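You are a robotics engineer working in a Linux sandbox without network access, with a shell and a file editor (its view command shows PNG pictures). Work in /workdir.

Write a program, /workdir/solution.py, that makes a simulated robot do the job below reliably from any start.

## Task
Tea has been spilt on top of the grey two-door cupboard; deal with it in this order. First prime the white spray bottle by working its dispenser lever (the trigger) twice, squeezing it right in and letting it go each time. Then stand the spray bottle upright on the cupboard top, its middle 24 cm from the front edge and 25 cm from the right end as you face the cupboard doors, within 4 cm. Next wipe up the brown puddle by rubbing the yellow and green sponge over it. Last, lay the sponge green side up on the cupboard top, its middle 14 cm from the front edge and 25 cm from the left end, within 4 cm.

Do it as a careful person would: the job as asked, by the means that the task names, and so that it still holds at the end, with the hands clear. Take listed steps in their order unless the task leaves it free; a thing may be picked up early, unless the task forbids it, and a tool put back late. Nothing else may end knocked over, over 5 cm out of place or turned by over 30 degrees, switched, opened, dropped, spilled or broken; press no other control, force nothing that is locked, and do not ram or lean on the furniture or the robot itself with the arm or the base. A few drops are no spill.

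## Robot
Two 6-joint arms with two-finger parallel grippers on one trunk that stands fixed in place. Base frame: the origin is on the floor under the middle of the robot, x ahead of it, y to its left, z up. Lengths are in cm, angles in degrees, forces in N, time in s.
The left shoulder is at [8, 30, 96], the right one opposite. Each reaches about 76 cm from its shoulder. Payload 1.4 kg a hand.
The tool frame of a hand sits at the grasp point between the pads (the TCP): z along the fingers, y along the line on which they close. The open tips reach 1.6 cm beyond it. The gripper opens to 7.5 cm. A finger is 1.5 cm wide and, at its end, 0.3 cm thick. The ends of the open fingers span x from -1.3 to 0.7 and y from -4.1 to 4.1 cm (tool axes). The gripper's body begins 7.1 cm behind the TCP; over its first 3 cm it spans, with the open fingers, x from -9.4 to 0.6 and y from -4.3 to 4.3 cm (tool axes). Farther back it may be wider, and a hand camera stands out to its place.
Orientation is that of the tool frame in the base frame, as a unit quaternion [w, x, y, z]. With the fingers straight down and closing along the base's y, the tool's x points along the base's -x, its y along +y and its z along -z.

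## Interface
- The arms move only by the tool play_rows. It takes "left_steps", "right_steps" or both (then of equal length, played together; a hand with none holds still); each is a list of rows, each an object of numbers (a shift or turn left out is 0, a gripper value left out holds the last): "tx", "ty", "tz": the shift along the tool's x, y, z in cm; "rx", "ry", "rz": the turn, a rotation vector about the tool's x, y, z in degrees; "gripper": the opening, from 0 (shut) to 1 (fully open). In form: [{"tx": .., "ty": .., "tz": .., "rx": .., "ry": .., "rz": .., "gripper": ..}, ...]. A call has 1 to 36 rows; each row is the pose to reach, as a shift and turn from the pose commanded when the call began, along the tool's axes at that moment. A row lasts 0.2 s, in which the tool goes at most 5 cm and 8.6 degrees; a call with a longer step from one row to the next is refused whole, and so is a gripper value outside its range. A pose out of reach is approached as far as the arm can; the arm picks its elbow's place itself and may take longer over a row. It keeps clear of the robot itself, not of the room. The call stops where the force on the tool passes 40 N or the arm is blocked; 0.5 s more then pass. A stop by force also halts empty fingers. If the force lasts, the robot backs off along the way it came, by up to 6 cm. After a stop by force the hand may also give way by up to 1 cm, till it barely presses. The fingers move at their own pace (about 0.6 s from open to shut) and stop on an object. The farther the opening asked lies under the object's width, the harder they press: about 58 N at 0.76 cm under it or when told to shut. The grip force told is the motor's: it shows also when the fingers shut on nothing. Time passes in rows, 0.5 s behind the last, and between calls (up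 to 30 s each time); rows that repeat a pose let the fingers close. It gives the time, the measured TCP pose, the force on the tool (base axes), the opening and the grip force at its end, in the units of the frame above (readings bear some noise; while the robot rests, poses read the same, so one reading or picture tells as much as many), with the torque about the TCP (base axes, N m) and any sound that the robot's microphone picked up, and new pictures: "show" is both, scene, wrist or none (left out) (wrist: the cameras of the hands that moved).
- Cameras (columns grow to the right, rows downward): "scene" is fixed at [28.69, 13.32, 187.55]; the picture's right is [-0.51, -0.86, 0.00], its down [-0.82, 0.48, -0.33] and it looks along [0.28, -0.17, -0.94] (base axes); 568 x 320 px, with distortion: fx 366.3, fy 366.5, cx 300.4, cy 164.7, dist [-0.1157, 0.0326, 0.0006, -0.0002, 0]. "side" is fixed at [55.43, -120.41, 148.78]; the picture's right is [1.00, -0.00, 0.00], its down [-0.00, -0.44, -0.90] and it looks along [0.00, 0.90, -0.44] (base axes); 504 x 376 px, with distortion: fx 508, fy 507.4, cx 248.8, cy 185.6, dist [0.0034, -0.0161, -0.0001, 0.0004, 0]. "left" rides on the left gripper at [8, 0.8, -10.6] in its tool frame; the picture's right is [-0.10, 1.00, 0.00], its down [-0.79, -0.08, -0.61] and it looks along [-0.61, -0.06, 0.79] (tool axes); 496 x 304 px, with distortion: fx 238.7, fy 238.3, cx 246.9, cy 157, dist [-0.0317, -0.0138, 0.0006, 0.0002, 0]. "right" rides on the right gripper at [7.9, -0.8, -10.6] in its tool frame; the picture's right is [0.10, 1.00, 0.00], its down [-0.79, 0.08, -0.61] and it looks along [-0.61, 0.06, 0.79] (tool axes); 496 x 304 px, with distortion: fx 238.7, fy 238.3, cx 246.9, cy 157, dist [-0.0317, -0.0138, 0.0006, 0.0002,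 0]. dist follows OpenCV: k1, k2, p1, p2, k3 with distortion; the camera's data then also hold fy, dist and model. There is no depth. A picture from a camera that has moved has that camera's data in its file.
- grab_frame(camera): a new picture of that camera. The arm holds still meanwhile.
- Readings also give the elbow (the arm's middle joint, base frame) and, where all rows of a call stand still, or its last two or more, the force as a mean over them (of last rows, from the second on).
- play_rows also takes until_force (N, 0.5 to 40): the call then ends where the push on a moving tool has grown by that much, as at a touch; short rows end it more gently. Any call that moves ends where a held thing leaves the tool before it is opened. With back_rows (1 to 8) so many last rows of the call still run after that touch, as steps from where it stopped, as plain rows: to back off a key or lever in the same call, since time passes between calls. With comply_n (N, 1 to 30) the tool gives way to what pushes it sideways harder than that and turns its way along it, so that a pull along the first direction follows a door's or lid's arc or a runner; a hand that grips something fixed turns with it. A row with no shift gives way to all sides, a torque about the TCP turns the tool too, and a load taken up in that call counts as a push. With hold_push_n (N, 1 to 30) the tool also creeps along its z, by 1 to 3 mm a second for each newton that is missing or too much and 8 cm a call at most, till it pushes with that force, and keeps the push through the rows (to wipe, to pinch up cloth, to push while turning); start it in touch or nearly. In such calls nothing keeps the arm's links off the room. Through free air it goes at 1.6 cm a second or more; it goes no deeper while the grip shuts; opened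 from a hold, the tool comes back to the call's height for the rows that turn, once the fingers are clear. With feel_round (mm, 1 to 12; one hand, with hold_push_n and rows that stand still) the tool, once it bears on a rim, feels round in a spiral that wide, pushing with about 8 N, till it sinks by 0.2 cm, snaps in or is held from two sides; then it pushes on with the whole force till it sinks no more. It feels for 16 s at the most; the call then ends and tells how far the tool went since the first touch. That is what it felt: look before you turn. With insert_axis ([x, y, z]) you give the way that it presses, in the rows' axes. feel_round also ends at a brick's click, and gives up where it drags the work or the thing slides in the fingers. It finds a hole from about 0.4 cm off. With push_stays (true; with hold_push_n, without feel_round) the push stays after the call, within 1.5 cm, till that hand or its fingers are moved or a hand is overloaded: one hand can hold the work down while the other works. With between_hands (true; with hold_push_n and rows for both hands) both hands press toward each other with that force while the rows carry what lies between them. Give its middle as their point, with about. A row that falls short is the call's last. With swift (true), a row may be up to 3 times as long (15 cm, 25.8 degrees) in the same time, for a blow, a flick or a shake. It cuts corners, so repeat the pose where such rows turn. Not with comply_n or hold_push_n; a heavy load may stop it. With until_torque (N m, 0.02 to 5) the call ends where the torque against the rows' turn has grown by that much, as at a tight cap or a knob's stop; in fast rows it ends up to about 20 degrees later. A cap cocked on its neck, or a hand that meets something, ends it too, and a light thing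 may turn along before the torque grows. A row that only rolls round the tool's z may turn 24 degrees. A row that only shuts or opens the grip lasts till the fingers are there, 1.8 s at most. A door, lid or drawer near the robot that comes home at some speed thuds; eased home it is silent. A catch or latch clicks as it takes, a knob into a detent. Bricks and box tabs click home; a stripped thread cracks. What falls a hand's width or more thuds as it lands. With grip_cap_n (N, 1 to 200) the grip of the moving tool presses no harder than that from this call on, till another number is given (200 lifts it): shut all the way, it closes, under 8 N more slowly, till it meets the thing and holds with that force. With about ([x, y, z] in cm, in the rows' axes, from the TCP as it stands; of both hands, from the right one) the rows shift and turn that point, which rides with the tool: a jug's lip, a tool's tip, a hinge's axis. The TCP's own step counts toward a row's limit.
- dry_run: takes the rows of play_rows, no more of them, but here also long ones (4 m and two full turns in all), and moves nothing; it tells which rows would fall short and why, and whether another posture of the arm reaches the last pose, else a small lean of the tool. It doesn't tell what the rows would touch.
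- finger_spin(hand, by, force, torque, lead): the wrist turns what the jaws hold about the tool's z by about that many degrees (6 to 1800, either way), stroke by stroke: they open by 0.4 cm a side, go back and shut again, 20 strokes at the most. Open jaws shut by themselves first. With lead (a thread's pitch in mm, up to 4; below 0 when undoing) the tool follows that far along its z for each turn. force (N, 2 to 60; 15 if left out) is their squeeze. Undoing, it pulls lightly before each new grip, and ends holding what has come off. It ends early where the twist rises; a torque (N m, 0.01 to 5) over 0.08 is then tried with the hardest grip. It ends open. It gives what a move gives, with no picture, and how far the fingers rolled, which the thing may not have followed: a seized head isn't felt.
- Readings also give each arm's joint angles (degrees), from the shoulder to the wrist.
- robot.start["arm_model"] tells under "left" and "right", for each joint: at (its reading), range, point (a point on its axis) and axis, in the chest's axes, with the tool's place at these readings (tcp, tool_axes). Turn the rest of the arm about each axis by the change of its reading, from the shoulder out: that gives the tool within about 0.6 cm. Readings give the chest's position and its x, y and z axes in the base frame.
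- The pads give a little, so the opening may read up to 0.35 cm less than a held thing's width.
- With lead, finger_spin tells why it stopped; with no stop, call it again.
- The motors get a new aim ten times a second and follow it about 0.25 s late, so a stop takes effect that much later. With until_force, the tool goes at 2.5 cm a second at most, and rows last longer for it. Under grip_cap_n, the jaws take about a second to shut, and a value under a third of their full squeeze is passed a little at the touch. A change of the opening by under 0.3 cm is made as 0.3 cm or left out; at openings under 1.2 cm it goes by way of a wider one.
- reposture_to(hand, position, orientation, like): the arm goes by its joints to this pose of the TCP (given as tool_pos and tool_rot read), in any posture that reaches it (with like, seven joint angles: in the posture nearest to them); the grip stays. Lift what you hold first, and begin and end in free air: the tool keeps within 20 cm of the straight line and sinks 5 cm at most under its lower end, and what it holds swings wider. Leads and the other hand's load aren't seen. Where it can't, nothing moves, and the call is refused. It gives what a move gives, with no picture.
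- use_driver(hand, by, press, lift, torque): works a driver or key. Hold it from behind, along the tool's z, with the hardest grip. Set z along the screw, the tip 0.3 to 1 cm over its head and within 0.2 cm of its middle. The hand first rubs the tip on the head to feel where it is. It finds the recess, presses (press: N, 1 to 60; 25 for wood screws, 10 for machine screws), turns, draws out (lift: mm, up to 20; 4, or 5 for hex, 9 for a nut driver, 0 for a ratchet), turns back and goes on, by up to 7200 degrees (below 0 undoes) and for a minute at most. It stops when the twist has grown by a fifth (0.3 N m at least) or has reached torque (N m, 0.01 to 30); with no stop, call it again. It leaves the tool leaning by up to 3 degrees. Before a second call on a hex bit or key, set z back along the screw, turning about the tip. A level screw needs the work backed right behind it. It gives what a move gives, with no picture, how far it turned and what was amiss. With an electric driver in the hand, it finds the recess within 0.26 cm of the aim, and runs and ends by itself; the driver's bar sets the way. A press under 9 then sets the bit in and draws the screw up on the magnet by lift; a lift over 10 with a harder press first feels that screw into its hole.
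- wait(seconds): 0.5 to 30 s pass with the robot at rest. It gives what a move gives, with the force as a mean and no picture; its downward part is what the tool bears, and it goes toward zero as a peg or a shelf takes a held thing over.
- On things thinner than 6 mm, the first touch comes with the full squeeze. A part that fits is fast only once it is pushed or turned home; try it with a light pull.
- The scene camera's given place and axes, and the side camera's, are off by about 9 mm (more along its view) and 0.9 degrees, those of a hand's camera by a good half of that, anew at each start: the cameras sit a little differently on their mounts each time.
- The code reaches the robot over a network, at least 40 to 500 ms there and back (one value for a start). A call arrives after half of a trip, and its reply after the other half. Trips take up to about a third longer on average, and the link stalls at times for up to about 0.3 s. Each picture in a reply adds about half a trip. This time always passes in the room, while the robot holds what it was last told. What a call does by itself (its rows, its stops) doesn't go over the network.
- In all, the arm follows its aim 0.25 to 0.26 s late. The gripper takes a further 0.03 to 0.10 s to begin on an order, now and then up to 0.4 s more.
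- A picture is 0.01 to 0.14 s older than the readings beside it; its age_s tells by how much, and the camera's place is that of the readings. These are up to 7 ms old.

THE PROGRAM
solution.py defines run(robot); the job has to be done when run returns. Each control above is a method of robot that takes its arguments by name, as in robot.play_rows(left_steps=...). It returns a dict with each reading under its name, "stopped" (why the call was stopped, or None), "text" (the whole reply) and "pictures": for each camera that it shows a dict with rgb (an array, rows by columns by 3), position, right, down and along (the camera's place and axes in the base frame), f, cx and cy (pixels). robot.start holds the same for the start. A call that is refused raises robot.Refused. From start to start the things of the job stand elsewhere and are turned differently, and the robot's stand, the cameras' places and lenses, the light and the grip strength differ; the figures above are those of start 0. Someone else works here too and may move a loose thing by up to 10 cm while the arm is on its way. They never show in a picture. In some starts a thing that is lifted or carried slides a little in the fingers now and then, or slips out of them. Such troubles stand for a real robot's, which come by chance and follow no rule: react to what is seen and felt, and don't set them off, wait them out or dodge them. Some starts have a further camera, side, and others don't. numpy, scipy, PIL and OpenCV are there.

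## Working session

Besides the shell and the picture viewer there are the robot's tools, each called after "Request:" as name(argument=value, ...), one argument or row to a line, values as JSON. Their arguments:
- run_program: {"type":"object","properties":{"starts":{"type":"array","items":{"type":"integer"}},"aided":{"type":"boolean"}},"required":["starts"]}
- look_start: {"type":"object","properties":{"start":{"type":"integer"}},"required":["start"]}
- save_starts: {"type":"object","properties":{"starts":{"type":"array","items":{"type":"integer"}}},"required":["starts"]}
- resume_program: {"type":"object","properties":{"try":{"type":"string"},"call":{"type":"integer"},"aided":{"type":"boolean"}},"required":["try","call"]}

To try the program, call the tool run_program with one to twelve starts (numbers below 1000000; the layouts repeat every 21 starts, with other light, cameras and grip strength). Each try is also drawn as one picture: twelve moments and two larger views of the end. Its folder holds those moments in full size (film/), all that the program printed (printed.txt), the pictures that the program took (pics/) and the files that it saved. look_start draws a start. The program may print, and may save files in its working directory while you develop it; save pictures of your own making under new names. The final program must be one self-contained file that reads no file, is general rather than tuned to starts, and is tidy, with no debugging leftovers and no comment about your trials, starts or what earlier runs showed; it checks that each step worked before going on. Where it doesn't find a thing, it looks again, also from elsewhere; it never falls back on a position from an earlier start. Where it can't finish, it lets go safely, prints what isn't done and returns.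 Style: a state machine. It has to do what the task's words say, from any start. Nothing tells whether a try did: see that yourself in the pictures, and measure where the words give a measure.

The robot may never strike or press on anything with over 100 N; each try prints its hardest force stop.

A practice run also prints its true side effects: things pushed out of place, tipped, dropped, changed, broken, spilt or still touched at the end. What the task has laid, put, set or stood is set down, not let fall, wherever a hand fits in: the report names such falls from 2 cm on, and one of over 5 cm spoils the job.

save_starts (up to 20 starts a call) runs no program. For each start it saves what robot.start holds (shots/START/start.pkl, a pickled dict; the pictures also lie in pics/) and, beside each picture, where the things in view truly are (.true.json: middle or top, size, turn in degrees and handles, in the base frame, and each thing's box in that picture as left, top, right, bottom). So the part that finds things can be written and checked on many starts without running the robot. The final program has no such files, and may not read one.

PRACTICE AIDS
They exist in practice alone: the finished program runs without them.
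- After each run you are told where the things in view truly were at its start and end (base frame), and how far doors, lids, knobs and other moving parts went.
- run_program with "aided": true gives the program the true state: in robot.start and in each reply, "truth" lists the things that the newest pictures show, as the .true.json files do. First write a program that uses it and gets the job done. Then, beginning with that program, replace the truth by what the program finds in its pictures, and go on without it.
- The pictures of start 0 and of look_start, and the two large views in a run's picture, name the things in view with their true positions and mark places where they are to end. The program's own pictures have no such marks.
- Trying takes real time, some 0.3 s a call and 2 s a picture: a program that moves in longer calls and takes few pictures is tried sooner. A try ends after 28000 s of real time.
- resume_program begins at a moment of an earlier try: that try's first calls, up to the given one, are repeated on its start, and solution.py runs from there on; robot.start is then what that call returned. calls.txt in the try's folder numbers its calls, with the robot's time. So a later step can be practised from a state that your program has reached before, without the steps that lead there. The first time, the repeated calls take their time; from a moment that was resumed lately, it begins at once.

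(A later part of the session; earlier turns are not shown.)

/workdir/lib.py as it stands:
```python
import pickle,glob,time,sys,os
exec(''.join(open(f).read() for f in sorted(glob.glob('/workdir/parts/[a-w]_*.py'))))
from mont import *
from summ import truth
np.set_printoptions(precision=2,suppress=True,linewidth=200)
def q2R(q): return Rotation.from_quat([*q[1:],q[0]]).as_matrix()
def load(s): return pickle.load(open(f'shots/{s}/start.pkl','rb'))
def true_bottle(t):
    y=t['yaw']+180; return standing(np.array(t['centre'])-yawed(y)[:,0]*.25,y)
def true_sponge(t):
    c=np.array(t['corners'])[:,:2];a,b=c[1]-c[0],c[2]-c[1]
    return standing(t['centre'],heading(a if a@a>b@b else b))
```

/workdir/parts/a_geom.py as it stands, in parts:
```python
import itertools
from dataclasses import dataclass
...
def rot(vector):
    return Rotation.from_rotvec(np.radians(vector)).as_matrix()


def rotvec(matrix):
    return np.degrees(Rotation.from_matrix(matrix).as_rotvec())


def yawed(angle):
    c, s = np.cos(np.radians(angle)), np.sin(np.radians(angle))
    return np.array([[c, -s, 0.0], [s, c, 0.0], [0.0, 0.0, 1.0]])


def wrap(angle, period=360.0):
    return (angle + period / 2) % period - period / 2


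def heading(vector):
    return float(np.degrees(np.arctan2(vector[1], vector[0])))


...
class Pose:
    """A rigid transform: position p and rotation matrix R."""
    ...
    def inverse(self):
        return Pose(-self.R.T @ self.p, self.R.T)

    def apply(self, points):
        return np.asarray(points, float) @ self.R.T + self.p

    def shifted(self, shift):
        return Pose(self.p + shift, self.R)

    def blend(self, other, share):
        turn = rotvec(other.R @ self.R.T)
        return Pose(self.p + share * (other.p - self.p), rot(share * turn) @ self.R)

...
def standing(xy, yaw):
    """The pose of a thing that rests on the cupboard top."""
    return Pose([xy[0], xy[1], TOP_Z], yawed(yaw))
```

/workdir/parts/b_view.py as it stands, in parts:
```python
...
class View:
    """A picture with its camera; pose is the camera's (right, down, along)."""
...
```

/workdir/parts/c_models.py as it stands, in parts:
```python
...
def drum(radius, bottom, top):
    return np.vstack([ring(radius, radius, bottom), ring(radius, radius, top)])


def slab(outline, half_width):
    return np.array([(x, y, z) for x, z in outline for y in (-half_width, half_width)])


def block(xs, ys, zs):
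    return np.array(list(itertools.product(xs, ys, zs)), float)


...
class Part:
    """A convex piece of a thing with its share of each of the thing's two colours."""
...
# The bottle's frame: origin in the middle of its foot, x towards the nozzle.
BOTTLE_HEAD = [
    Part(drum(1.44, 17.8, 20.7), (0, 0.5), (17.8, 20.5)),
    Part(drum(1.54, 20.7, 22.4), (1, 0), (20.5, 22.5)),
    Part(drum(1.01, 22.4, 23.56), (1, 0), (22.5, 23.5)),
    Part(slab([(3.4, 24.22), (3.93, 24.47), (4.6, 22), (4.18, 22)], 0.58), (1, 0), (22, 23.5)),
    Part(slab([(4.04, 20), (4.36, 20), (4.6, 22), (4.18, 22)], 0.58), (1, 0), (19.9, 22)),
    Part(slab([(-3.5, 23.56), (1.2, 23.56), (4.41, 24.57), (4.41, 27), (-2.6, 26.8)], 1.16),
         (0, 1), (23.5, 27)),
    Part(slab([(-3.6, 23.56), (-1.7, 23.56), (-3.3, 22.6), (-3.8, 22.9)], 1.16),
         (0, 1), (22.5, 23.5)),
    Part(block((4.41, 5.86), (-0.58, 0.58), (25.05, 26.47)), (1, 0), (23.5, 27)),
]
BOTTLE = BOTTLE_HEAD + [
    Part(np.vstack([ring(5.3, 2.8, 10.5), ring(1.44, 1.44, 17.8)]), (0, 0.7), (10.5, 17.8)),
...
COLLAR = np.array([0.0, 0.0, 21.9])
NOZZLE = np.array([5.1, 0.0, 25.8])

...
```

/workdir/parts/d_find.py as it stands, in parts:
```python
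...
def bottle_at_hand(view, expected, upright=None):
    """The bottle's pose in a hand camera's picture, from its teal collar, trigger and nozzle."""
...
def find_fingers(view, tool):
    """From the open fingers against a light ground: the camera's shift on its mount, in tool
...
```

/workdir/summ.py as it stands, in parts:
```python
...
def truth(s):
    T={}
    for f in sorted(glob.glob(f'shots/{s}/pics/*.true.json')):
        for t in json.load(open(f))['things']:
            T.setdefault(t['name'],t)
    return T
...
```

```bash
cd /workdir && cat cal2.py th.py ts.py summ.py mont.py; cat shots/0/pics/*scene*.true.json | head -c 3000; ls shots/0/pics
```

```text
from lib import *
P0=dict(cr=1.54,c0=20.7,c1=22.4,sr=1.01,h0=23.56,h1=24.57,nr=1.44,hw=1.16,n0=4.41,n1=5.86,nz0=25.05,nz1=26.47,nw=.58,tw=.58,tu0=3.4,tu1=3.93,ku0=4.18,pu0=4.04,pu1=4.36,pz=20,tz=22.6,tx=-3.3,hx=1.2,t1=-1.7,pw=.58)
def model(m):
    g=type('o',(),m)
    return [Part(drum(g.nr,17.8,g.c0),(0,),(17.8,20.5)),Part(drum(g.cr,g.c0,g.c1),(1,),(20.5,22.5)),Part(drum(g.sr,g.c1,g.h0),(1,),(22.5,23.5)),
     Part(slab([(g.tu0,g.h1-.35),(g.tu1,g.h1-.15),(4.6,22),(g.ku0,22)],g.tw),(1,),(22,23.5)),
     Part(np.vstack([slab([(g.pu0,g.pz),(g.pu1,g.pz)],g.pw),slab([(4.6,22),(g.ku0,22)],g.tw)]),(1,),(19.9,22)),
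     Part(slab([(-3.5,g.h0),(g.hx,g.h0),(g.n0,g.h1),(g.n0,27),(-2.6,26.8)],g.hw),(0,),(23.5,27)),
     Part(slab([(-3.6,g.h0),(g.t1,g.h0),(g.tx,g.tz),(g.tx-.5,g.tz+.3)],g.hw),(0,),(22.5,23.5)),
     Part(slab([(g.n0,g.nz0),(g.n1,g.nz0),(g.n1,g.nz1),(g.n0,g.nz1)],g.nw),(1,),(23.5,27))]
V=[]
for f in sorted(glob.glob('runs/003*/log.pkl')):
    L=pickle.load(open(f,'rb'));s=int(f.split('start')[1].split('/')[0]);T=truth(s);cal={}
    t=T['spray bottle'];B=standing(t['centre'],t['yaw']+180)
    for e in L:
        h=e['cam']
        if h=='scene':continue
        v=View(e['pic']);tool=Pose(e['read'][h+'_tool_pos'],q2R(e['read'][h+'_tool_rot']))
        if e['tag']=='cal': cal[h]=find_fingers(v,tool);continue
        v.pose=v.pose.shifted(tool.R@cal[h][0]);v.clear=cal[h][1];A=yawed(heading(tool.R[:,2]))
        if e['tag'].startswith('bottle'): V.append([v,teal(blur(v.image,.5)),bottle_at_hand(v,B).pose,B,A,int(e['tag'][6:])])
P=dict(P0);keys=list(P);st=np.array([.06,.06,.06,1,1,1]);n=len(keys)
def ch(p,x): R=rot(x[3:])@p.R; return Pose(p.apply(COLLAR)+x[:3]-R@COLLAR,R)
for it in range(8):
    H=np.eye(n)*.3;g=np.array([(P[a]-P0[a])/.05*.3 for a in keys]);tot=0;back=[]
    pp=[(model({**P,a:P[a]+.05}),model({**P,a:P[a]-.05})) for a in keys]
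    for v,t,p,B,A,_ in V:
        M=Matcher(v,model(P),[t]);w=M.window(p,5);r=blur(M.drawn(p,w)-M.seen(w),1).ravel();tot+=r@r
        J=np.array([blur(Matcher(v,a,[t]).drawn(p,w)-Matcher(v,b,[t]).drawn(p,w),1).ravel()/2 for a,b in pp])
        K=np.array([blur(M.drawn(ch(p,d),w)-M.drawn(ch(p,-d),w),1).ravel()/2 for d in np.diag(st)])
        pr=np.array([0,0,0,1,1,1])*.05;x=np.r_[0,0,0,rotvec(p.R@B.R.T)]
        Ki=np.linalg.inv(K@K.T+np.diag(pr+.01));JK=J@K.T;kr=K@r+pr*x
        H+=J@J.T-JK@Ki@JK.T;g+=J@r-JK@Ki@kr;back.append((Ki,JK,kr))
    d=-np.linalg.solve(H,g)
    for j,a in enumerate(keys):P[a]+=d[j]*.05
    for e,(Ki,JK,kr) in zip(V,back): e[2]=ch(e[2],-Ki@(kr+JK.T@d)*st)
    print(round(tot),end=' ')
print({a:round(float(b),2) for a,b in P.items()})
X=[];Y=[]
for v,t,p,B,A,d in V:
    X.append(np.column_stack([p.apply(COLLAR)-v.pose.p,B.R[:,0],UP]));Y.append(p.apply(COLLAR)-B.apply(COLLAR))
print('scale,u,z',np.linalg.lstsq(np.vstack(X),np.concatenate(Y),rcond=None)[0].round(3).tolist())
E=np.array([np.r_[y@e[4],rotvec(e[2].R@e[3].R.T)@e[4]] for y,e in zip(Y,V)]);print(E[::2].mean(0),E[1::2].mean(0),E[1::2].std(0),(E[::2]-E[1::2]).std(0)); print((E[::2]-E[1::2])[:,0]);print(E[1::2,5].round())
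from lib import *
SH=[];EB=[];ES=[]
for f in sorted(glob.glob('runs/003*/log.pkl')):
    L=pickle.load(open(f,'rb'));s=int(f.split('start')[1].split('/')[0]);T=truth(s);cal={}
    B=true_bottle(T['spray bottle']);S=true_sponge(T['sponge'])
    for e in L:
        h=e['cam']
        if h=='scene':continue
        v=View(e['pic']);tool=Pose(e['read'][h+'_tool_pos'],q2R(e['read'][h+'_tool_rot']))
        if e['tag']=='cal': cal[h]=find_fingers(v,tool);SH.append(cal[h][0]);continue
        v.pose=v.pose.shifted(tool.R@cal[h][0]);v.clear=cal[h][1];A=yawed(heading(tool.R[:,2]))
        if e['tag'].startswith('bottle'):
            m=bottle_at_hand(v,Pose(B.p+[1.5,-2,0],B.R@yawed(8)))
            r=np.r_[s,h=='left',int(e['tag'][6:]),wrap(B.yaw-heading(tool.R[:,2])),(m.pose.apply(COLLAR)-B.apply(COLLAR))@A,rotvec(m.pose.R@B.R.T)@A,m.quality];EB.append(r)
        if e['tag']=='sponge4':
            m=sponge_at_hand(v,Pose(S.p+[1.5,-2,0],S.R@yawed(8)))
            ES.append(np.r_[s,(m.pose.p-S.p)@A,rotvec(m.pose.R@S.R.T)@A,m.quality])
print(np.mean(SH,0),np.std(SH,0))
for r in EB: print('%2d %d %2d %4d | %.2f %.2f %.2f | %.0f %.0f %.0f | %.2f'%tuple(r),end='\n' if r[2]==7 else '      ')
print(np.array(ES))
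from lib import *
E=[]
for s in [int(x) for x in sys.argv[1:]]:
    d=load(s);T=truth(s);c=np.array(T['supply cupboard top']['top']);v=View(d['pictures'][os.environ.get("CAM","scene")])
    t0=time.time();v.balance_on(Plan((55,-35),(90,35),cell=1).points);top=find_top([v])
    if top is None: print(s,'NO TOP');continue
    b=find_bottle(v,top);sp=find_sponge(v,top)
    if not b or not sp: print(s,'none',b,sp); continue
    def rel(p): a=np.linalg.solve(top.warp,[p[0],p[1],1]); return a[:2]/a[2]-[20,40]+c[:2]
    B=true_bottle(T['spray bottle']);S=true_sponge(T['sponge'])
    e=np.r_[getattr(top,'score',(0,0)),(top.place(20,40)-c)[:2],rel(b.pose.p)-B.p[:2],wrap(b.pose.yaw-B.yaw),b.quality,rel(sp.pose.p)-S.p[:2],wrap(sp.pose.yaw-S.yaw,180),sp.quality];E.append(e)
    if max(abs(e[[4,5,8,9]]))>float(os.environ.get("TH",1)): print(s,v.pose.p,'side' in d['pictures'],e)
E=np.array(E);print('min',E.min(0),'\nmax',E.max(0),'\nstd',E.std(0))
import pickle,json,glob,sys,os
import numpy as np
def truth(s):
    T={}
    for f in sorted(glob.glob(f'shots/{s}/pics/*.true.json')):
        for t in json.load(open(f))['things']:
            T.setdefault(t['name'],t)
    return T
if __name__=='__main__':
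  for s in sorted(int(x) for x in os.listdir('shots')):
    d=pickle.load(open(f'shots/{s}/start.pkl','rb'))
    T=truth(s)
    p=d['pictures']
    print('==',s,'chest',d['chest position'],'L',d['left_tool_pos'],'R',d['right_tool_pos'],'scene',p['scene']['position'],p['scene']['rgb'].shape,p['scene']['f'],'side',p['side']['position'] if 'side' in p else None, 'hand',p['left']['rgb'].shape,p['left']['f'])
    for n,t in T.items():
        print('    ',{k:v for k,v in t.items() if k not in('box','moves','now','tilt')})
import pickle,sys,cv2,numpy as np
def mont(ims,cols,W,H,labels=None):
    rows=(len(ims)+cols-1)//cols
    M=np.zeros((rows*H,cols*W,3),np.uint8)
    for i,im in enumerate(ims):
        s=min(W/im.shape[1],H/im.shape[0])
        r=cv2.resize(im,(int(im.shape[1]*s),int(im.shape[0]*s)),interpolation=cv2.INTER_CUBIC if s>1 else cv2.INTER_AREA)
        if labels: cv2.putText(r,str(labels[i]),(4,16),0,0.55,(255,255,0),1)
        M[i//cols*H:i//cols*H+r.shape[0],i%cols*W:i%cols*W+r.shape[1]]=r
    return M
def save(n,im): cv2.imwrite(n,im[...,::-1])
if __name__=='__main__':
    cam=sys.argv[1]; ss=[int(x) for x in sys.argv[3:]]
    ims=[];L=[]
    for s in ss:
        d=pickle.load(open(f'shots/{s}/start.pkl','rb'))
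        if cam in d['pictures']: ims.append(d['pictures'][cam]['rgb']);L.append(s)
    save(sys.argv[2],mont(ims,3,600,400,L))
{"time_s": 0.0, "things": [{"name": "spray bottle trigger", "centre": [62.1, 21.5, 102.5], "handles": [[62.5, 22.1, 102.0]], "moves": "turns", "axis": [-0.86, 0.51, 0.0], "pivot": [61.9, 21.1, 104.8], "now": -0.0, "shut_open": [0.0, 20.0]}, {"name": "spray bottle", "centre": [60.2, 18.3, 93.5], "size": [11.1, 5.8, 27.0], "yaw": -121.0, "tilt": 0, "foot_top_z": [80.0, 107.0], "box": [190, 168, 252, 209]}, {"name": "supply cupboard top", "top": [69.8, 0.0, 80.0], "size": [79.0, 39.0], "yaw": -90.0}, {"name": "sponge", "centre": [60.3, -21.6, 81.6], "corners": [[64.2, -25.3, 80.3], [65.2, -19.4, 81.7], [56.4, -17.9, 82.9], [55.4, -23.8, 80.3]], "top_z": 83.2, "box": [332, 118, 362, 153]}, {"name": "mug", "centre": [78.0, -33.0, 84.7], "size": [11.6, 7.8, 9.5], "yaw": 180.0, "tilt": 0, "foot_top_z": [80.0, 89.5], "handles": [[72.6, -33.0, 85.5]], "box": [332, 48, 359, 86]}, {"name": "filled water bottle", "centre": [82.8, 35.0, 91.0], "size": [6.3, 6.3, 22.0], "yaw": -180.0, "tilt": 0, "foot_top_z": [80.0, 102.0], "box": [119, 134, 164, 175]}]}000_left.json
000_left.png
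000_left.true.json
000_right.json
000_right.png
000_right.true.json
000_scene.json
000_scene.png
000_scene.true.json
000_side.json
000_side.png
000_side.true.json
```

View /workdir/start0/pics/000_side.png

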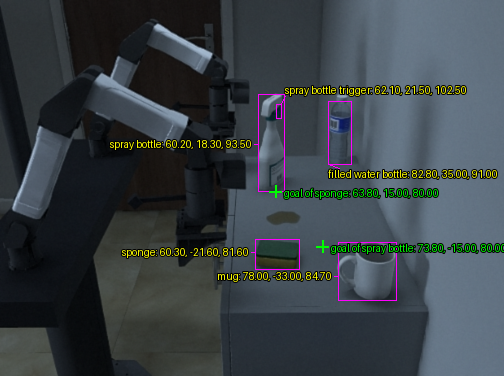

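```bash
cd /workdir && python - <<'E'
import re
s=open('parts/c_models.py').read()
a=s.index('BOTTLE_HEAD = [');b=s.index('BOTTLE = BOTTLE_HEAD')
s=s[:a]+'''BOTTLE_HEAD = [
    Part(drum(1.41, 17.8, 20.64), (0, 0.5), (17.8, 20.5)),
    Part(drum(1.48, 20.64, 22.39), (1, 0), (20.5, 22.5)),
    Part(drum(0.98, 22.39, 23.45), (1, 0), (22.5, 23.5)),
    Part(slab([(3.28, 24.19), (3.75, 24.38), (4.44, 22), (4.07, 22)], 0.56), (1, 0), (22, 23.5)),
    Part(slab([(3.93, 20.1), (4.23, 20.1), (4.44, 22), (4.07, 22)], 0.59), (1, 0), (19.9, 22)),
    Part(slab([(-3.4, 23.45), (1.16, 23.45), (4.3, 24.53), (4.3, 26.9), (-2.5, 26.7)], 1.0),
         (0, 1), (23.5, 27)),
    Part(slab([(-3.5, 23.45), (-1.64, 23.45), (-3.2, 22.6), (-3.7, 22.9)], 1.0),
         (0, 1), (22.5, 23.5)),
    Part(block((4.3, 5.5), (-0.66, 0.66), (24.95, 26.19)), (1, 0), (23.5, 27)),
]
'''+s[b:]
s=s.replace('NOZZLE = np.array([5.1, 0.0, 25.8])','NOZZLE = np.array([4.9, 0.0, 25.6])')
open('parts/c_models.py','w').write(s)
E
python th.py; python - <<'E'
import sys; sys.path.insert(0,'/workdir')
from lib import *
for s in range(20):
    T=truth(s);B=true_bottle(T['spray bottle']);S=true_sponge(T['sponge']);c=T['supply cupboard top']['top']
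    aL=heading(B.p-[6,30,0]);aR=heading(B.p-[6,-30,0]); sR=heading(S.p-[6,-30,0])
    print(s,c[:2],'B',B.p[:2].round(0),'nozzle',round(wrap(B.yaw)),'rL',round(gap(B.p,(6,30))),'azL',round(aL),'rR',round(gap(B.p,(6,-30))),'azR',round(aR),'| S',S.p[:2].round(0),'yaw',round(wrap(S.yaw,180)),'rR',round(gap(S.p,(6,-30))),'off',round(wrap(S.yaw-sR,180)))
E
```

```text
[0.11 0.1  0.1 ] [0.53 0.34 0.62]
 0 1 14   90 | -1.04 -0.44 1.00 | 1 -3 -1 | 0.99       0 1  7   89 | -1.03 -0.44 0.80 | 1 -2 -1 | 0.99
 0 0 14    0 | -1.26 0.68 1.04 | 2 2 6 | 0.99       0 0  7    0 | -1.58 0.27 0.85 | 2 -2 10 | 0.99
 1 1 14  -89 | 0.36 1.25 -1.40 | -1 -1 3 | 0.99       1 1  7  -89 | 0.48 1.20 -1.38 | -1 -0 1 | 0.99
 1 0 14 -179 | -1.02 0.22 1.90 | -1 1 0 | 0.99       1 0  7 -179 | -1.14 0.29 1.52 | -2 -1 0 | 0.99
11 1 14  -89 | -1.02 -0.18 0.84 | -3 -1 -3 | 0.99      11 1  7  -90 | -0.94 0.23 0.90 | -3 -2 -2 | 0.98
11 0 14  -89 | -0.20 -0.23 0.46 | 1 -2 -1 | 0.99      11 0  7  -89 | -0.29 -0.20 0.42 | 1 -2 -1 | 0.99
12 1 14   90 | -0.61 0.09 -0.92 | -0 -1 -3 | 0.99      12 1  7   90 | -0.57 0.30 -0.90 | 0 -1 -4 | 0.99
12 0 14    0 | 0.93 -0.34 0.02 | -0 5 17 | 0.99      12 0  7    0 | 0.40 -0.30 -0.02 | -1 2 3 | 0.99
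13 1 14   89 | -0.89 -0.07 -0.53 | -2 -3 -5 | 0.99      13 1  7   89 | -0.93 -0.03 -0.53 | -1 -2 -5 | 0.99
13 0 14    0 | -0.87 0.62 0.89 | -2 4 11 | 0.99      13 0  7    0 | -0.91 0.41 0.79 | -2 0 5 | 0.99
14 1 14    0 | 1.45 -0.15 1.35 | -1 1 12 | 0.97      14 1  7    0 | 1.04 -0.05 1.45 | -0 -3 15 | 0.96
14 0 14  -90 | -0.17 0.97 0.62 | 2 -4 4 | 0.99      14 0  7  -90 | -0.24 1.02 0.66 | 2 -4 4 | 0.99
17 0 14    0 | 1.49 0.25 -0.28 | 1 5 10 | 0.99      17 0  7    0 | 1.19 -0.08 -0.19 | 0 3 -11 | 0.98
18 1 14  -90 | 0.53 0.33 -0.88 | 1 -0 -3 | 0.98      18 1  7  -90 | 0.15 0.04 -0.88 | -0 0 1 | 0.99
18 0 14  -89 | 0.60 -0.07 -0.37 | 0 -3 4 | 1.00      18 0  7  -89 | 0.59 -0.23 -0.42 | 0 -2 3 | 1.00
 2 1 14   90 | 0.24 -0.85 0.24 | -1 -3 -4 | 1.00       2 1  7   89 | 0.11 -0.35 0.01 | -1 -2 -4 | 0.99
 2 0 14   90 | -0.18 0.08 -0.00 | -1 -3 -0 | 0.99       2 0  7   90 | -0.22 -0.08 -0.11 | -1 -2 -1 | 0.99
 4 1 14   90 | -0.42 -0.18 -0.85 | 3 -1 -3 | 0.99       4 1  7   90 | -0.39 -0.00 -0.76 | 3 -1 -2 | 0.99
 4 0 14    0 | 0.78 -0.27 0.50 | -4 6 6 | 0.99       4 0  7    0 | 0.30 0.07 0.49 | -5 -0 11 | 1.00
 7 1 14  -90 | 0.74 0.57 -2.29 | -3 -0 3 | 0.99       7 1  7  -90 | 0.77 0.42 -2.06 | -3 1 2 | 0.99
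 7 0 14  -89 | 0.54 0.40 -0.21 | -0 -3 4 | 0.99       7 0  7  -89 | 0.51 0.25 -0.32 | -0 -3 3 | 1.00
 8 1 14  179 | 0.46 0.44 -2.88 | -2 5 -0 | 0.99       8 1  7  179 | 0.57 0.37 -2.40 | -1 3 -1 | 0.99
 8 0 14   89 | 0.61 -0.46 -0.23 | -4 -2 -2 | 0.99       8 0  7   89 | 0.46 -0.32 -0.21 | -5 -2 -2 | 0.99
[[ 0.   -0.39  0.34  0.36  5.83  0.85 -1.98  1.  ]
 [ 1.    0.05 -0.18  0.61 -1.87 -1.61  1.47  1.  ]
 [11.   -0.27  0.05 -0.02 -2.08  1.18 -0.54  1.  ]
 [12.   -0.59 -0.19 -0.01 -1.37  3.22  0.46  1.  ]
 [13.    0.   -0.26  0.6  -1.77 -1.39  2.83  1.  ]
 [14.   -0.1   0.72  0.61  1.47 -1.2  -3.92  0.99]
 [17.   -0.71  0.16 -0.04  2.66  3.58 -0.18  1.  ]
 [18.   -0.4  -0.13 -0.27  0.78  1.81 -1.33  1.  ]
 [ 2.   -0.35 -0.08 -0.   -0.58  1.49  1.7   1.  ]
 [ 4.   -0.18 -0.55  0.   -3.86  1.27  3.74  1.  ]
 [ 7.   -0.54 -0.13 -0.09  1.03  2.42 -0.02  1.  ]
 [ 8.   -0.34 -0.6  -0.3  -3.56  2.03  4.03  1.  ]]
0 [69.8, 0.0] B [60. 18.] nozzle 59 rL 55 azL -12 rR 72 azR 42 | S [ 60. -22.] yaw -10 rR 55 off -18
1 [74.8, 0.0] B [65. 16.] nozzle -152 rL 61 azL -14 rR 75 azR 38 | S [ 63. -24.] yaw -29 rR 58 off -35
2 [69.8, -10.0] B [59.  7.] nozzle 119 rL 58 azL -24 rR 65 azR 35 | S [ 53. -27.] yaw -90 rR 47 off 86
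3 [69.8, -5.0] B [59. 13.] nozzle 106 rL 56 azL -17 rR 69 azR 39 | S [ 57. -22.] yaw 27 rR 51 off 18
4 [74.8, 0.0] B [62. 15.] nozzle 46 rL 58 azL -15 rR 72 azR 38 | S [ 62. -20.] yaw 76 rR 57 off 66
5 [69.8, -10.0] B [56.  6.] nozzle 104 rL 55 azL -26 rR 61 azR 36 | S [ 60. -23.] yaw -6 rR 54 off -14
6 [69.8, -5.0] B [59.  9.] nozzle 45 rL 57 azL -22 rR 66 azR 36 | S [ 57. -28.] yaw 70 rR 51 off 68
7 [69.8, -5.0] B [59. 11.] nozzle -108 rL 56 azL -20 rR 67 azR 38 | S [ 61. -20.] yaw -79 rR 56 off -90
8 [69.8, 0.0] B [55. 17.] nozzle 160 rL 50 azL -15 rR 68 azR 44 | S [ 60. -22.] yaw 66 rR 55 off 58
9 [69.8, -5.0] B [60. 13.] nozzle 82 rL 57 azL -17 rR 69 azR 38 | S [ 60. -26.] yaw 81 rR 54 off 77
10 [69.8, 0.0] B [60. 17.] nozzle 89 rL 56 azL -13 rR 72 azR 41 | S [ 57. -25.] yaw 36 rR 51 off 30
11 [69.8, 0.0] B [63. 13.] nozzle -56 rL 60 azL -16 rR 72 azR 37 | S [ 58. -26.] yaw -59 rR 53 off -64
12 [69.8, -5.0] B [60.  9.] nozzle 35 rL 58 azL -21 rR 67 azR 36 | S [ 59. -24.] yaw 5 rR 54 off -1
13 [69.8, -10.0] B [54.  3.] nozzle 11 rL 55 azL -29 rR 58 azR 34 | S [ 58. -38.] yaw 27 rR 53 off 35
14 [69.8, 0.0] B [55. 17.] nozzle 7 rL 51 azL -15 rR 68 azR 44 | S [ 57. -15.] yaw 35 rR 53 off 18
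15 [69.8, 0.0] B [60. 15.] nozzle 23 rL 56 azL -15 rR 71 azR 40 | S [ 64. -27.] yaw 10 rR 58 off 7
16 [69.8, -10.0] B [57.  8.] nozzle 126 rL 56 azL -23 rR 64 azR 37 | S [ 58. -32.] yaw 65 rR 52 off 68
17 [74.8, -5.0] B [61.  9.] nozzle 10 rL 59 azL -21 rR 67 azR 36 | S [ 63. -26.] yaw 10 rR 57 off 6
18 [74.8, 0.0] B [60. 14.] nozzle -85 rL 56 azL -17 rR 70 azR 39 | S [ 62. -22.] yaw -50 rR 56 off -59
19 [74.8, -10.0] B [63.  6.] nozzle -50 rL 62 azL -23 rR 67 azR 32 | S [ 63. -33.] yaw 85 rR 57 off 88
```

```bash
cd /workdir && python - <<'E'
import sys; sys.path.insert(0,'/workdir')
from lib import *
print(set(tuple(np.round(load(s)['chest position'],0)) for s in range(20)))
d=load(0); print(d['arm_model']['left']); print(d['text'][:1500])
L=pickle.load(open('runs/003_start0/log.pkl','rb')); print(L[4]['read']['text'])
E
cat > parts/e_arm.py <<'E'
# ---------------------------------------------------------------- the arms

SIDES = {"left": 1, "right": -1}
FULL_OPENING = 7.5
LEVEL = np.array([[0.0, 0.0, 1.0], [0.0, 1.0, 0.0], [-1.0, 0.0, 0.0]])


class Setback(Exception):
    """A step did not work out; the job looks again and has another go."""


def aim(azimuth, pitch=0.0, lean=0.0):
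    """Tool axes for fingers that head along an azimuth, pitched down and leaning sideways."""
    return yawed(azimuth) @ rot([lean, 0, 0]) @ rot([0, pitch, 0]) @ LEVEL


def shoulder(hand):
    return np.array([6.0, 30.0 * SIDES[hand], 96.0])


def slack(hand, pose):
    """Roughly how many cm a tool pose lies within the arm's reach and joint ranges."""
    upper, fore, wrist = 26.4, 25.22, 7.4
    across, _, along = pose.R.T
    x, y, z = pose.p - 4.4 * across - 16.63 * along - shoulder(hand)
    outward = np.array([x, y, 0.0]) / math.hypot(x, y)
    sideways = np.array([-outward[1], outward[0], 0.0])
    pitch = math.atan2(-along[2], along @ outward)
    out, up = math.hypot(x, y) - 2.0 - wrist * math.cos(pitch), z + wrist * math.sin(pitch)
    span = math.hypot(out, up)
    elbow = math.acos(max(-1.0, min(1.0, (span ** 2 - upper ** 2 - fore ** 2) / (2 * upper * fore))))
    lift = math.atan2(out, up) - math.atan2(fore * math.sin(elbow), upper + fore * math.cos(elbow))
    bend = wrap(math.degrees(pitch - lift - elbow) + 76.24)
    swing = math.degrees(math.asin(max(-1.0, min(1.0, along @ sideways))))
    roll = math.degrees(math.atan2(across @ sideways, pose.R[:, 1] @ sideways))
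    spare = min(88 - abs(bend), 88 - abs(swing), 112 - abs(roll), 155 - math.degrees(elbow))
    return min(upper + fore - span, spare / 4)


def route(start, waypoints, speed, turn_rate=35.0):
    """Poses a row apart along straight legs, with a gentle start and stop."""
    corners = [start, *waypoints]
    times = np.cumsum([0.0] + [max(np.linalg.norm(b.p - a.p) / speed,
                                   np.linalg.norm(rotvec(b.R @ a.R.T)) / turn_rate, 1e-3)
                               for a, b in zip(corners, corners[1:])])
    count = math.ceil(times[-1] / 0.2)
    paces = [1.0] * count if count < 3 else [1 / 3, 2 / 3] + [1.0] * (count - 2) + [2 / 3, 1 / 3]
    marks = np.interp(np.cumsum(paces) * times[-1] / count, times, range(len(times)))
    legs = np.minimum(marks.astype(int), len(waypoints) - 1)
    return [corners[leg].blend(corners[leg + 1], mark - leg) for leg, mark in zip(legs, marks)]


class Arm:
    """One arm with its gripper and camera. Poses are those that the readings tell."""

    def __init__(self, robot, hand):
        self.robot, self.hand = robot, hand
        self.reading = robot.start
        self.mount_shift, self.clear = np.zeros(3), None

    @property
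    def pose(self):
        w, *axis = self.reading[f"{self.hand}_tool_rot"]
        return Pose(self.reading[f"{self.hand}_tool_pos"], Rotation.from_quat([*axis, w]).as_matrix())

    @property
    def width(self):
        return self.reading[f"{self.hand}_width"]

    @property
    def force(self):
        return np.array(self.reading[f"{self.hand}_wrist_force"], float)

    def play(self, poses, opening=None, **options):
        """Plays poses as rows; tells whether all of them ran."""
        start = self.pose
        for first in range(0, len(poses), 36):
            batch = poses[first:first + 36]
            steps = [start.inverse() @ pose for pose in batch]
            rows = [dict(zip(("tx", "ty", "tz", "rx", "ry", "rz"), map(float, [*s.p, *rotvec(s.R)])))
                    for s in steps]
            if opening is not None:
                rows[0]["gripper"] = float(np.clip(opening / FULL_OPENING, 0, 1))
            self.reading = self.robot.play_rows(**{f"{self.hand}_steps": rows}, **options)
            if self.reading["stopped"]:
                return False
            start = batch[-1]
        return True

    def move(self, *waypoints, speed=18.0, opening=None, **options):
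        return self.play(route(self.pose, waypoints, speed), opening, **options)

    def settle(self, target, within=0.25, tries=4):
        """Takes up what the soft joints have left of the way to a target."""
        for _ in range(tries):
            if np.linalg.norm(target.p - self.pose.p) < within:
                break
            self.move(target, speed=5.0)

    def grip(self, opening, **options):
        self.play([self.pose] * 2, opening, **options)

    def look(self):
        view = View(self.robot.grab_frame(camera=self.hand)["pictures"][self.hand])
        view.pose = view.pose.shifted(self.pose.R @ self.mount_shift)
        if self.clear is not None:
            view.clear = self.clear
        return view

    def calibrate(self):
        """Finds how the camera sits against the open fingers."""
        found = find_fingers(self.look(), self.pose)
        if found:
            self.mount_shift, self.clear = self.mount_shift + found[0], found[1]
        return found is not None


E
sed -i 's/^import itertools$/import itertools\nimport math/' parts/a_geom.py
cat > dev.py <<'E'

# ---- dev wrapper
import pickle as _pk, traceback as _tb
np.set_printoptions(precision=2,suppress=True,linewidth=200)
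_LOG=[]
def dbg(*a):
    with open('log.txt','a') as f: print(*a,file=f)
class _Spy:
    def __init__(s,r): s.r=r; s.start=r.start; s.Refused=r.Refused; s.n=0; s.T={}; s.last=r.start; s.note(r.start)
    def note(s,out):
        for t in out.get('truth') or []: s.T[t['name']]=t
    def __getattr__(s,name):
        def call(**kw):
            s.n+=1
            try: out=getattr(s.r,name)(**kw)
            except s.r.Refused as e: dbg('  #%d REFUSED'%s.n,name,e); raise
            s.note(out)
            if name=='grab_frame':
                c=kw['camera']; p=dict(out['pictures'][c]); p['rgb']=cv2.imencode('.png',p['rgb'])[1]
                _LOG.append(dict(n=s.n,cam=c,pic=p,read={k:v for k,v in s.last.items() if k not in('pictures','truth','arm_model')},truth=out.get('truth')))
                dbg('  #%d pic %s'%(s.n,c))
            elif 'left_tool_pos' in out:
                s.last=out
                for h in ('left','right'):
                    if h+'_steps' in kw or kw.get('hand')==h:
                        q=out[h+'_tool_rot'];R=Rotation.from_quat([*q[1:],q[0]]).as_matrix()
                        dbg('  #%d t%.1f %s n%d'%(s.n,out['time_s'],h[0].upper(),len(kw.get(h+'_steps',[]))),out[h+'_tool_pos'],'az%.0f p%.0f'%(heading(R[:,2]),-np.degrees(np.arcsin(R[2,2]))),'F',out[h+'_wrist_force'],'w',out[h+'_width'],out[h+'_finger_force'],{k:v for k,v in kw.items() if 'steps' not in k} or '',out['stopped'] or '',
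                            {k:v for k,v in out.items() if not k.startswith(('left_','right_','chest')) and k not in('text','pictures','truth','stopped','time_s')} or '')
            return out
        return call
_run=run
def run(robot):
    global SPY
    SPY=_Spy(robot)
    try: _run(SPY)
    except Exception: dbg(_tb.format_exc()); raise
    finally: _pk.dump(_LOG,open('log.pkl','wb'))
def tB():
    t=SPY.T['spray bottle'];y=t['yaw']+180; return standing(np.array(t['centre'])-yawed(y)[:,0]*.25,y)
def tS():
    t=SPY.T['sponge'];c=np.array(t['corners'])[:,:2];a,b=c[1]-c[0],c[2]-c[1]
    return standing(t['centre'],heading(a if a@a>b@b else b))
E
cat > p1.py <<'E'
def run(robot):
    A={h:Arm(robot,h) for h in SIDES}
    for h,a in A.items():
        a.move(Pose([41,36*SIDES[h],108],aim(0,0))); dbg(a.calibrate(),a.mount_shift)
    robot.grab_frame(camera='scene'); B=tB()
    C=[(min(slack(h,B@G),5)-(h=='right'),h,i,G) for h in SIDES for i,G in enumerate([Pose([1.4,-s*.5,20.0],aim(90*s)) for s in(1,-1)])]
    sc,h,_,G=max(C); a=A[h]; dbg('choice',sc,h)
    if sc<0: return
    back=lambda P,d:P@Pose([0,0,-d])
    a.move(back(B@G,14))
    for d in (7,4,0):
        m=bottle_at_hand(a.look(),B); dbg('fit',m.pose.apply(COLLAR),m.pose.yaw,m.pose.tilt,m.quality)
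        B=Pose(m.pose.apply(COLLAR)-COLLAR,yawed(m.pose.yaw))
        a.move(back(B@G,d),speed=8); a.settle(back(B@G,d))
    m=bottle_at_hand(a.look(),B); dbg('fit',m.pose.apply(COLLAR),m.pose.yaw,m.pose.tilt,m.quality)
    for k in range(2):
        for w in ((6.2,5.7,5.2,4.7,4.2,3.5) if k==0 else (0,)):
            a.grip(w); a.look(); dbg('trigger',SPY.T['spray bottle trigger']['now'],SPY.T['spray bottle'])
        a.grip(7.5); a.look(); dbg('trigger',SPY.T['spray bottle trigger']['now'],SPY.T['spray bottle'])
    dbg(a.reading['text'])
    a.move(back(B@G,8))
E
cat parts/[a-w]_*.py p1.py dev.py > solution.py
```

```text
{(np.float64(-0.0), np.float64(-0.0), np.float64(96.0))}
{'at': [0.31, 26.67, 0.0, 93.2, 59.89, 90.41, -0.31], 'range': [[-148.0, 173.0], [-88.0, 118.0], [0.0, 0.0], [2.0, 175.0], [-88.0, 88.0], [2.0, 178.0], [-118.0, 118.0]], 'point': [[6.0, 30.0, -4.09], [8.0, 29.99, 0.0], [8.0, 29.99, 0.0], [19.85, 29.92, 23.59], [44.08, 29.79, 16.59], [48.06, 29.77, 9.21], [44.13, 29.82, 5.66]], 'axis': [[0.0, 0.0, -1.0], [0.0054, 1.0, 0.0], [0.0, 0.0, 0.0], [0.0054, 1.0, 0.0], [0.0054, 1.0, 0.0], [1.0, -0.0054, 0.0042], [-0.0043, -0.0071, 1.0]], 'slides': [False, False, False, False, False, False, False], 'tcp': [39.78, 29.96, -7.46], 'tool_axes': [[-0.9999, 0.0108, -0.0042], [0.0108, 0.9999, 0.0071], [0.0043, 0.0071, -1.0]]}
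time_s: 0.0
left_tool_pos: [39.77, 29.95, 88.56]
left_tool_rot: [0.002, 0.005, 1.0, 0.003]
left_wrist_force: [-0.2, -1.2, -0.1]
left_ft_torque: [0.0, -0.04, 0.01]
left_width: 7.49
left_finger_force: 0.0
left_joint angles: [0.3, 26.7, 0.0, 93.2, 59.9, 90.4, -0.3]
left_elbow: [19.79, 29.91, 119.6]
right_tool_pos: [39.74, -30.04, 88.44]
right_tool_rot: [0.002, -0.003, 1.0, -0.003]
right_wrist_force: [0.8, 0.3, -0.6]
right_ft_torque: [-0.02, -0.01, 0.0]
right_width: 7.49
right_finger_force: 0.1
right_joint angles: [0.1, 26.7, 0.0, 93.3, 59.8, 90.4, -0.2]
right_elbow: [19.92, -30.0, 119.59]
chest position: [-0.0, -0.02, 96.0]
chest axes: [[1.0, 0.0, 0.0], [0.0, 1.0, 0.0], [0.0, 0.0, 1.0]]
time_s: 12.2
left_tool_pos: [53.81, 21.95, 100.35]
left_tool_rot: [0.684, 0.189, 0.679, -0.188]
left_wrist_force: [-6.8, 0.7, 1.3]
left_ft_torque: [0.0, -0.11, -0.07]
left_width: 7.49
left_finger_force: 0.0
left_joint angles: [-0.9, 12.4, 0.0, 134.4, -57.2, 58.2, 0.1]
left_elbow: [13.7, 30.09, 121.81]
right_tool_pos: [40.95, -35.99, 107.95]
right_tool_rot: [0.704, 0.001, 0.71, 0.0]
right_wrist_force: [2.2, -0.5, 2.3]
right_ft_torque: [-0.01, 0.07, 0.02]
right_width: 7.49
right_finger_force: 0.0
right_joint angles: [-18.0, -33.9, 0.0, 150.0, -25.5, 72.1, -0.1]
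right_elbow: [-6.1, -26.1, 117.91]
left joints allow a turn about the tool's z of: [110.0, -110.0]
chest position: [-0.0, -0.02, 96.0]
chest axes: [[1.0, 0.0, 0.0], [0.0, 1.0, 0.0], [0.0, 0.0, 1.0]]
```

Request:
run_program(
  starts=[0,10,4],
  aided=true,
)

```text
start 0: the program ran to its end; ended at 38 s after 33 calls; force stops 0; side effects: sponge was laid on the spill, not wiped over it; picture: runs/006_start0/film.png
truly, at the start (base frame, cm): spray bottle trigger middle [62.1, 21.5, 102.5], turned to -0.0 degrees (shut 0.0, open 20.0); spray bottle middle [60.2, 18.3, 93.5], turned -121.0 degrees; supply cupboard top top [69.8, 0.0, 80.0], turned -90.0 degrees; sponge middle [60.3, -21.6, 81.6]; mug middle [78.0, -33.0, 84.7], turned 180.0 degrees; filled water bottle middle [82.8, 35.0, 91.0], turned -180.0 degrees
truly, at the end (base frame, cm): spray bottle trigger middle [62.0, 21.2, 102.5], turned to -0.0 degrees (shut 0.0, open 20.0); spray bottle middle [60.2, 18.0, 93.5], turned -120.0 degrees; supply cupboard top top [69.8, 0.0, 80.0], turned -90.0 degrees; sponge middle [60.3, -21.6, 81.6]; bottle cap middle [82.8, 35.0, 101.6], turned 180.0 degrees; filled water bottle middle [82.8, 35.0, 91.0], turned -180.0 degrees; mug middle [78.0, -33.0, 84.7], turned 180.0 degrees
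truly, parts that move: spray bottle trigger turns from 0 (shut) to 20 (open) degrees: -0 at the start, -0 to 20 on the way, -0 at the end

start 10: the program ran to its end; ended at 30 s after 33 calls; force stops 0; side effects: sponge was laid on the spill, not wiped over it; picture: runs/006_start10/film.png
truly, at the start (base frame, cm): spray bottle middle [60.2, 17.5, 93.5], turned -91.0 degrees; supply cupboard top top [69.8, 0.0, 80.0], turned -90.0 degrees; sponge middle [56.8, -24.6, 81.6]; mug middle [78.0, -33.0, 84.7], turned 180.0 degrees; filled water bottle middle [82.8, 35.0, 91.0], turned -180.0 degrees
truly, at the end (base frame, cm): spray bottle trigger middle [60.3, 21.2, 102.5], turned to -0.0 degrees (shut 0.0, open 20.0); spray bottle middle [60.2, 17.5, 93.5], turned -92.0 degrees; supply cupboard top top [69.8, 0.0, 80.0], turned -90.0 degrees; sponge middle [56.8, -24.6, 81.6]; bottle cap middle [82.8, 35.0, 101.6], turned 180.0 degrees; filled water bottle middle [82.8, 35.0, 91.0], turned -180.0 degrees; mug middle [78.0, -33.0, 84.7], turned 180.0 degrees
truly, parts that move: spray bottle trigger turns from 0 (shut) to 20 (open) degrees: -0 at the start, -0 to 20 on the way, -0 at the end

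start 4: the program ran to its end; ended at 37 s after 34 calls; force stops 0; side effects: sponge was laid on the spill, not wiped over it; picture: runs/006_start4/film.png
truly, at the start (base frame, cm): spray bottle trigger middle [64.9, 17.5, 102.5], turned to -0.0 degrees (shut 0.0, open 20.0); spray bottle middle [62.4, 14.9, 93.5], turned -134.0 degrees; supply cupboard top top [74.8, 0.0, 80.0], turned -90.0 degrees; sponge middle [62.1, -20.2, 81.6]; mug middle [83.0, -33.0, 84.7], turned 180.0 degrees
truly, at the end (base frame, cm): spray bottle trigger middle [64.9, 17.3, 102.5], turned to -0.0 degrees (shut 0.0, open 20.0); spray bottle middle [62.4, 14.7, 93.5], turned -134.0 degrees; supply cupboard top top [74.8, 0.0, 80.0], turned -90.0 degrees; sponge middle [62.1, -20.2, 81.6]; bottle cap middle [87.8, 35.0, 101.6], turned 180.0 degrees; filled water bottle middle [87.8, 35.0, 91.0], turned -180.0 degrees
truly, parts that move: spray bottle trigger turns from 0 (shut) to 20 (open) degrees: -0 at the start, -0 to 20 on the way, -0 at the end
```

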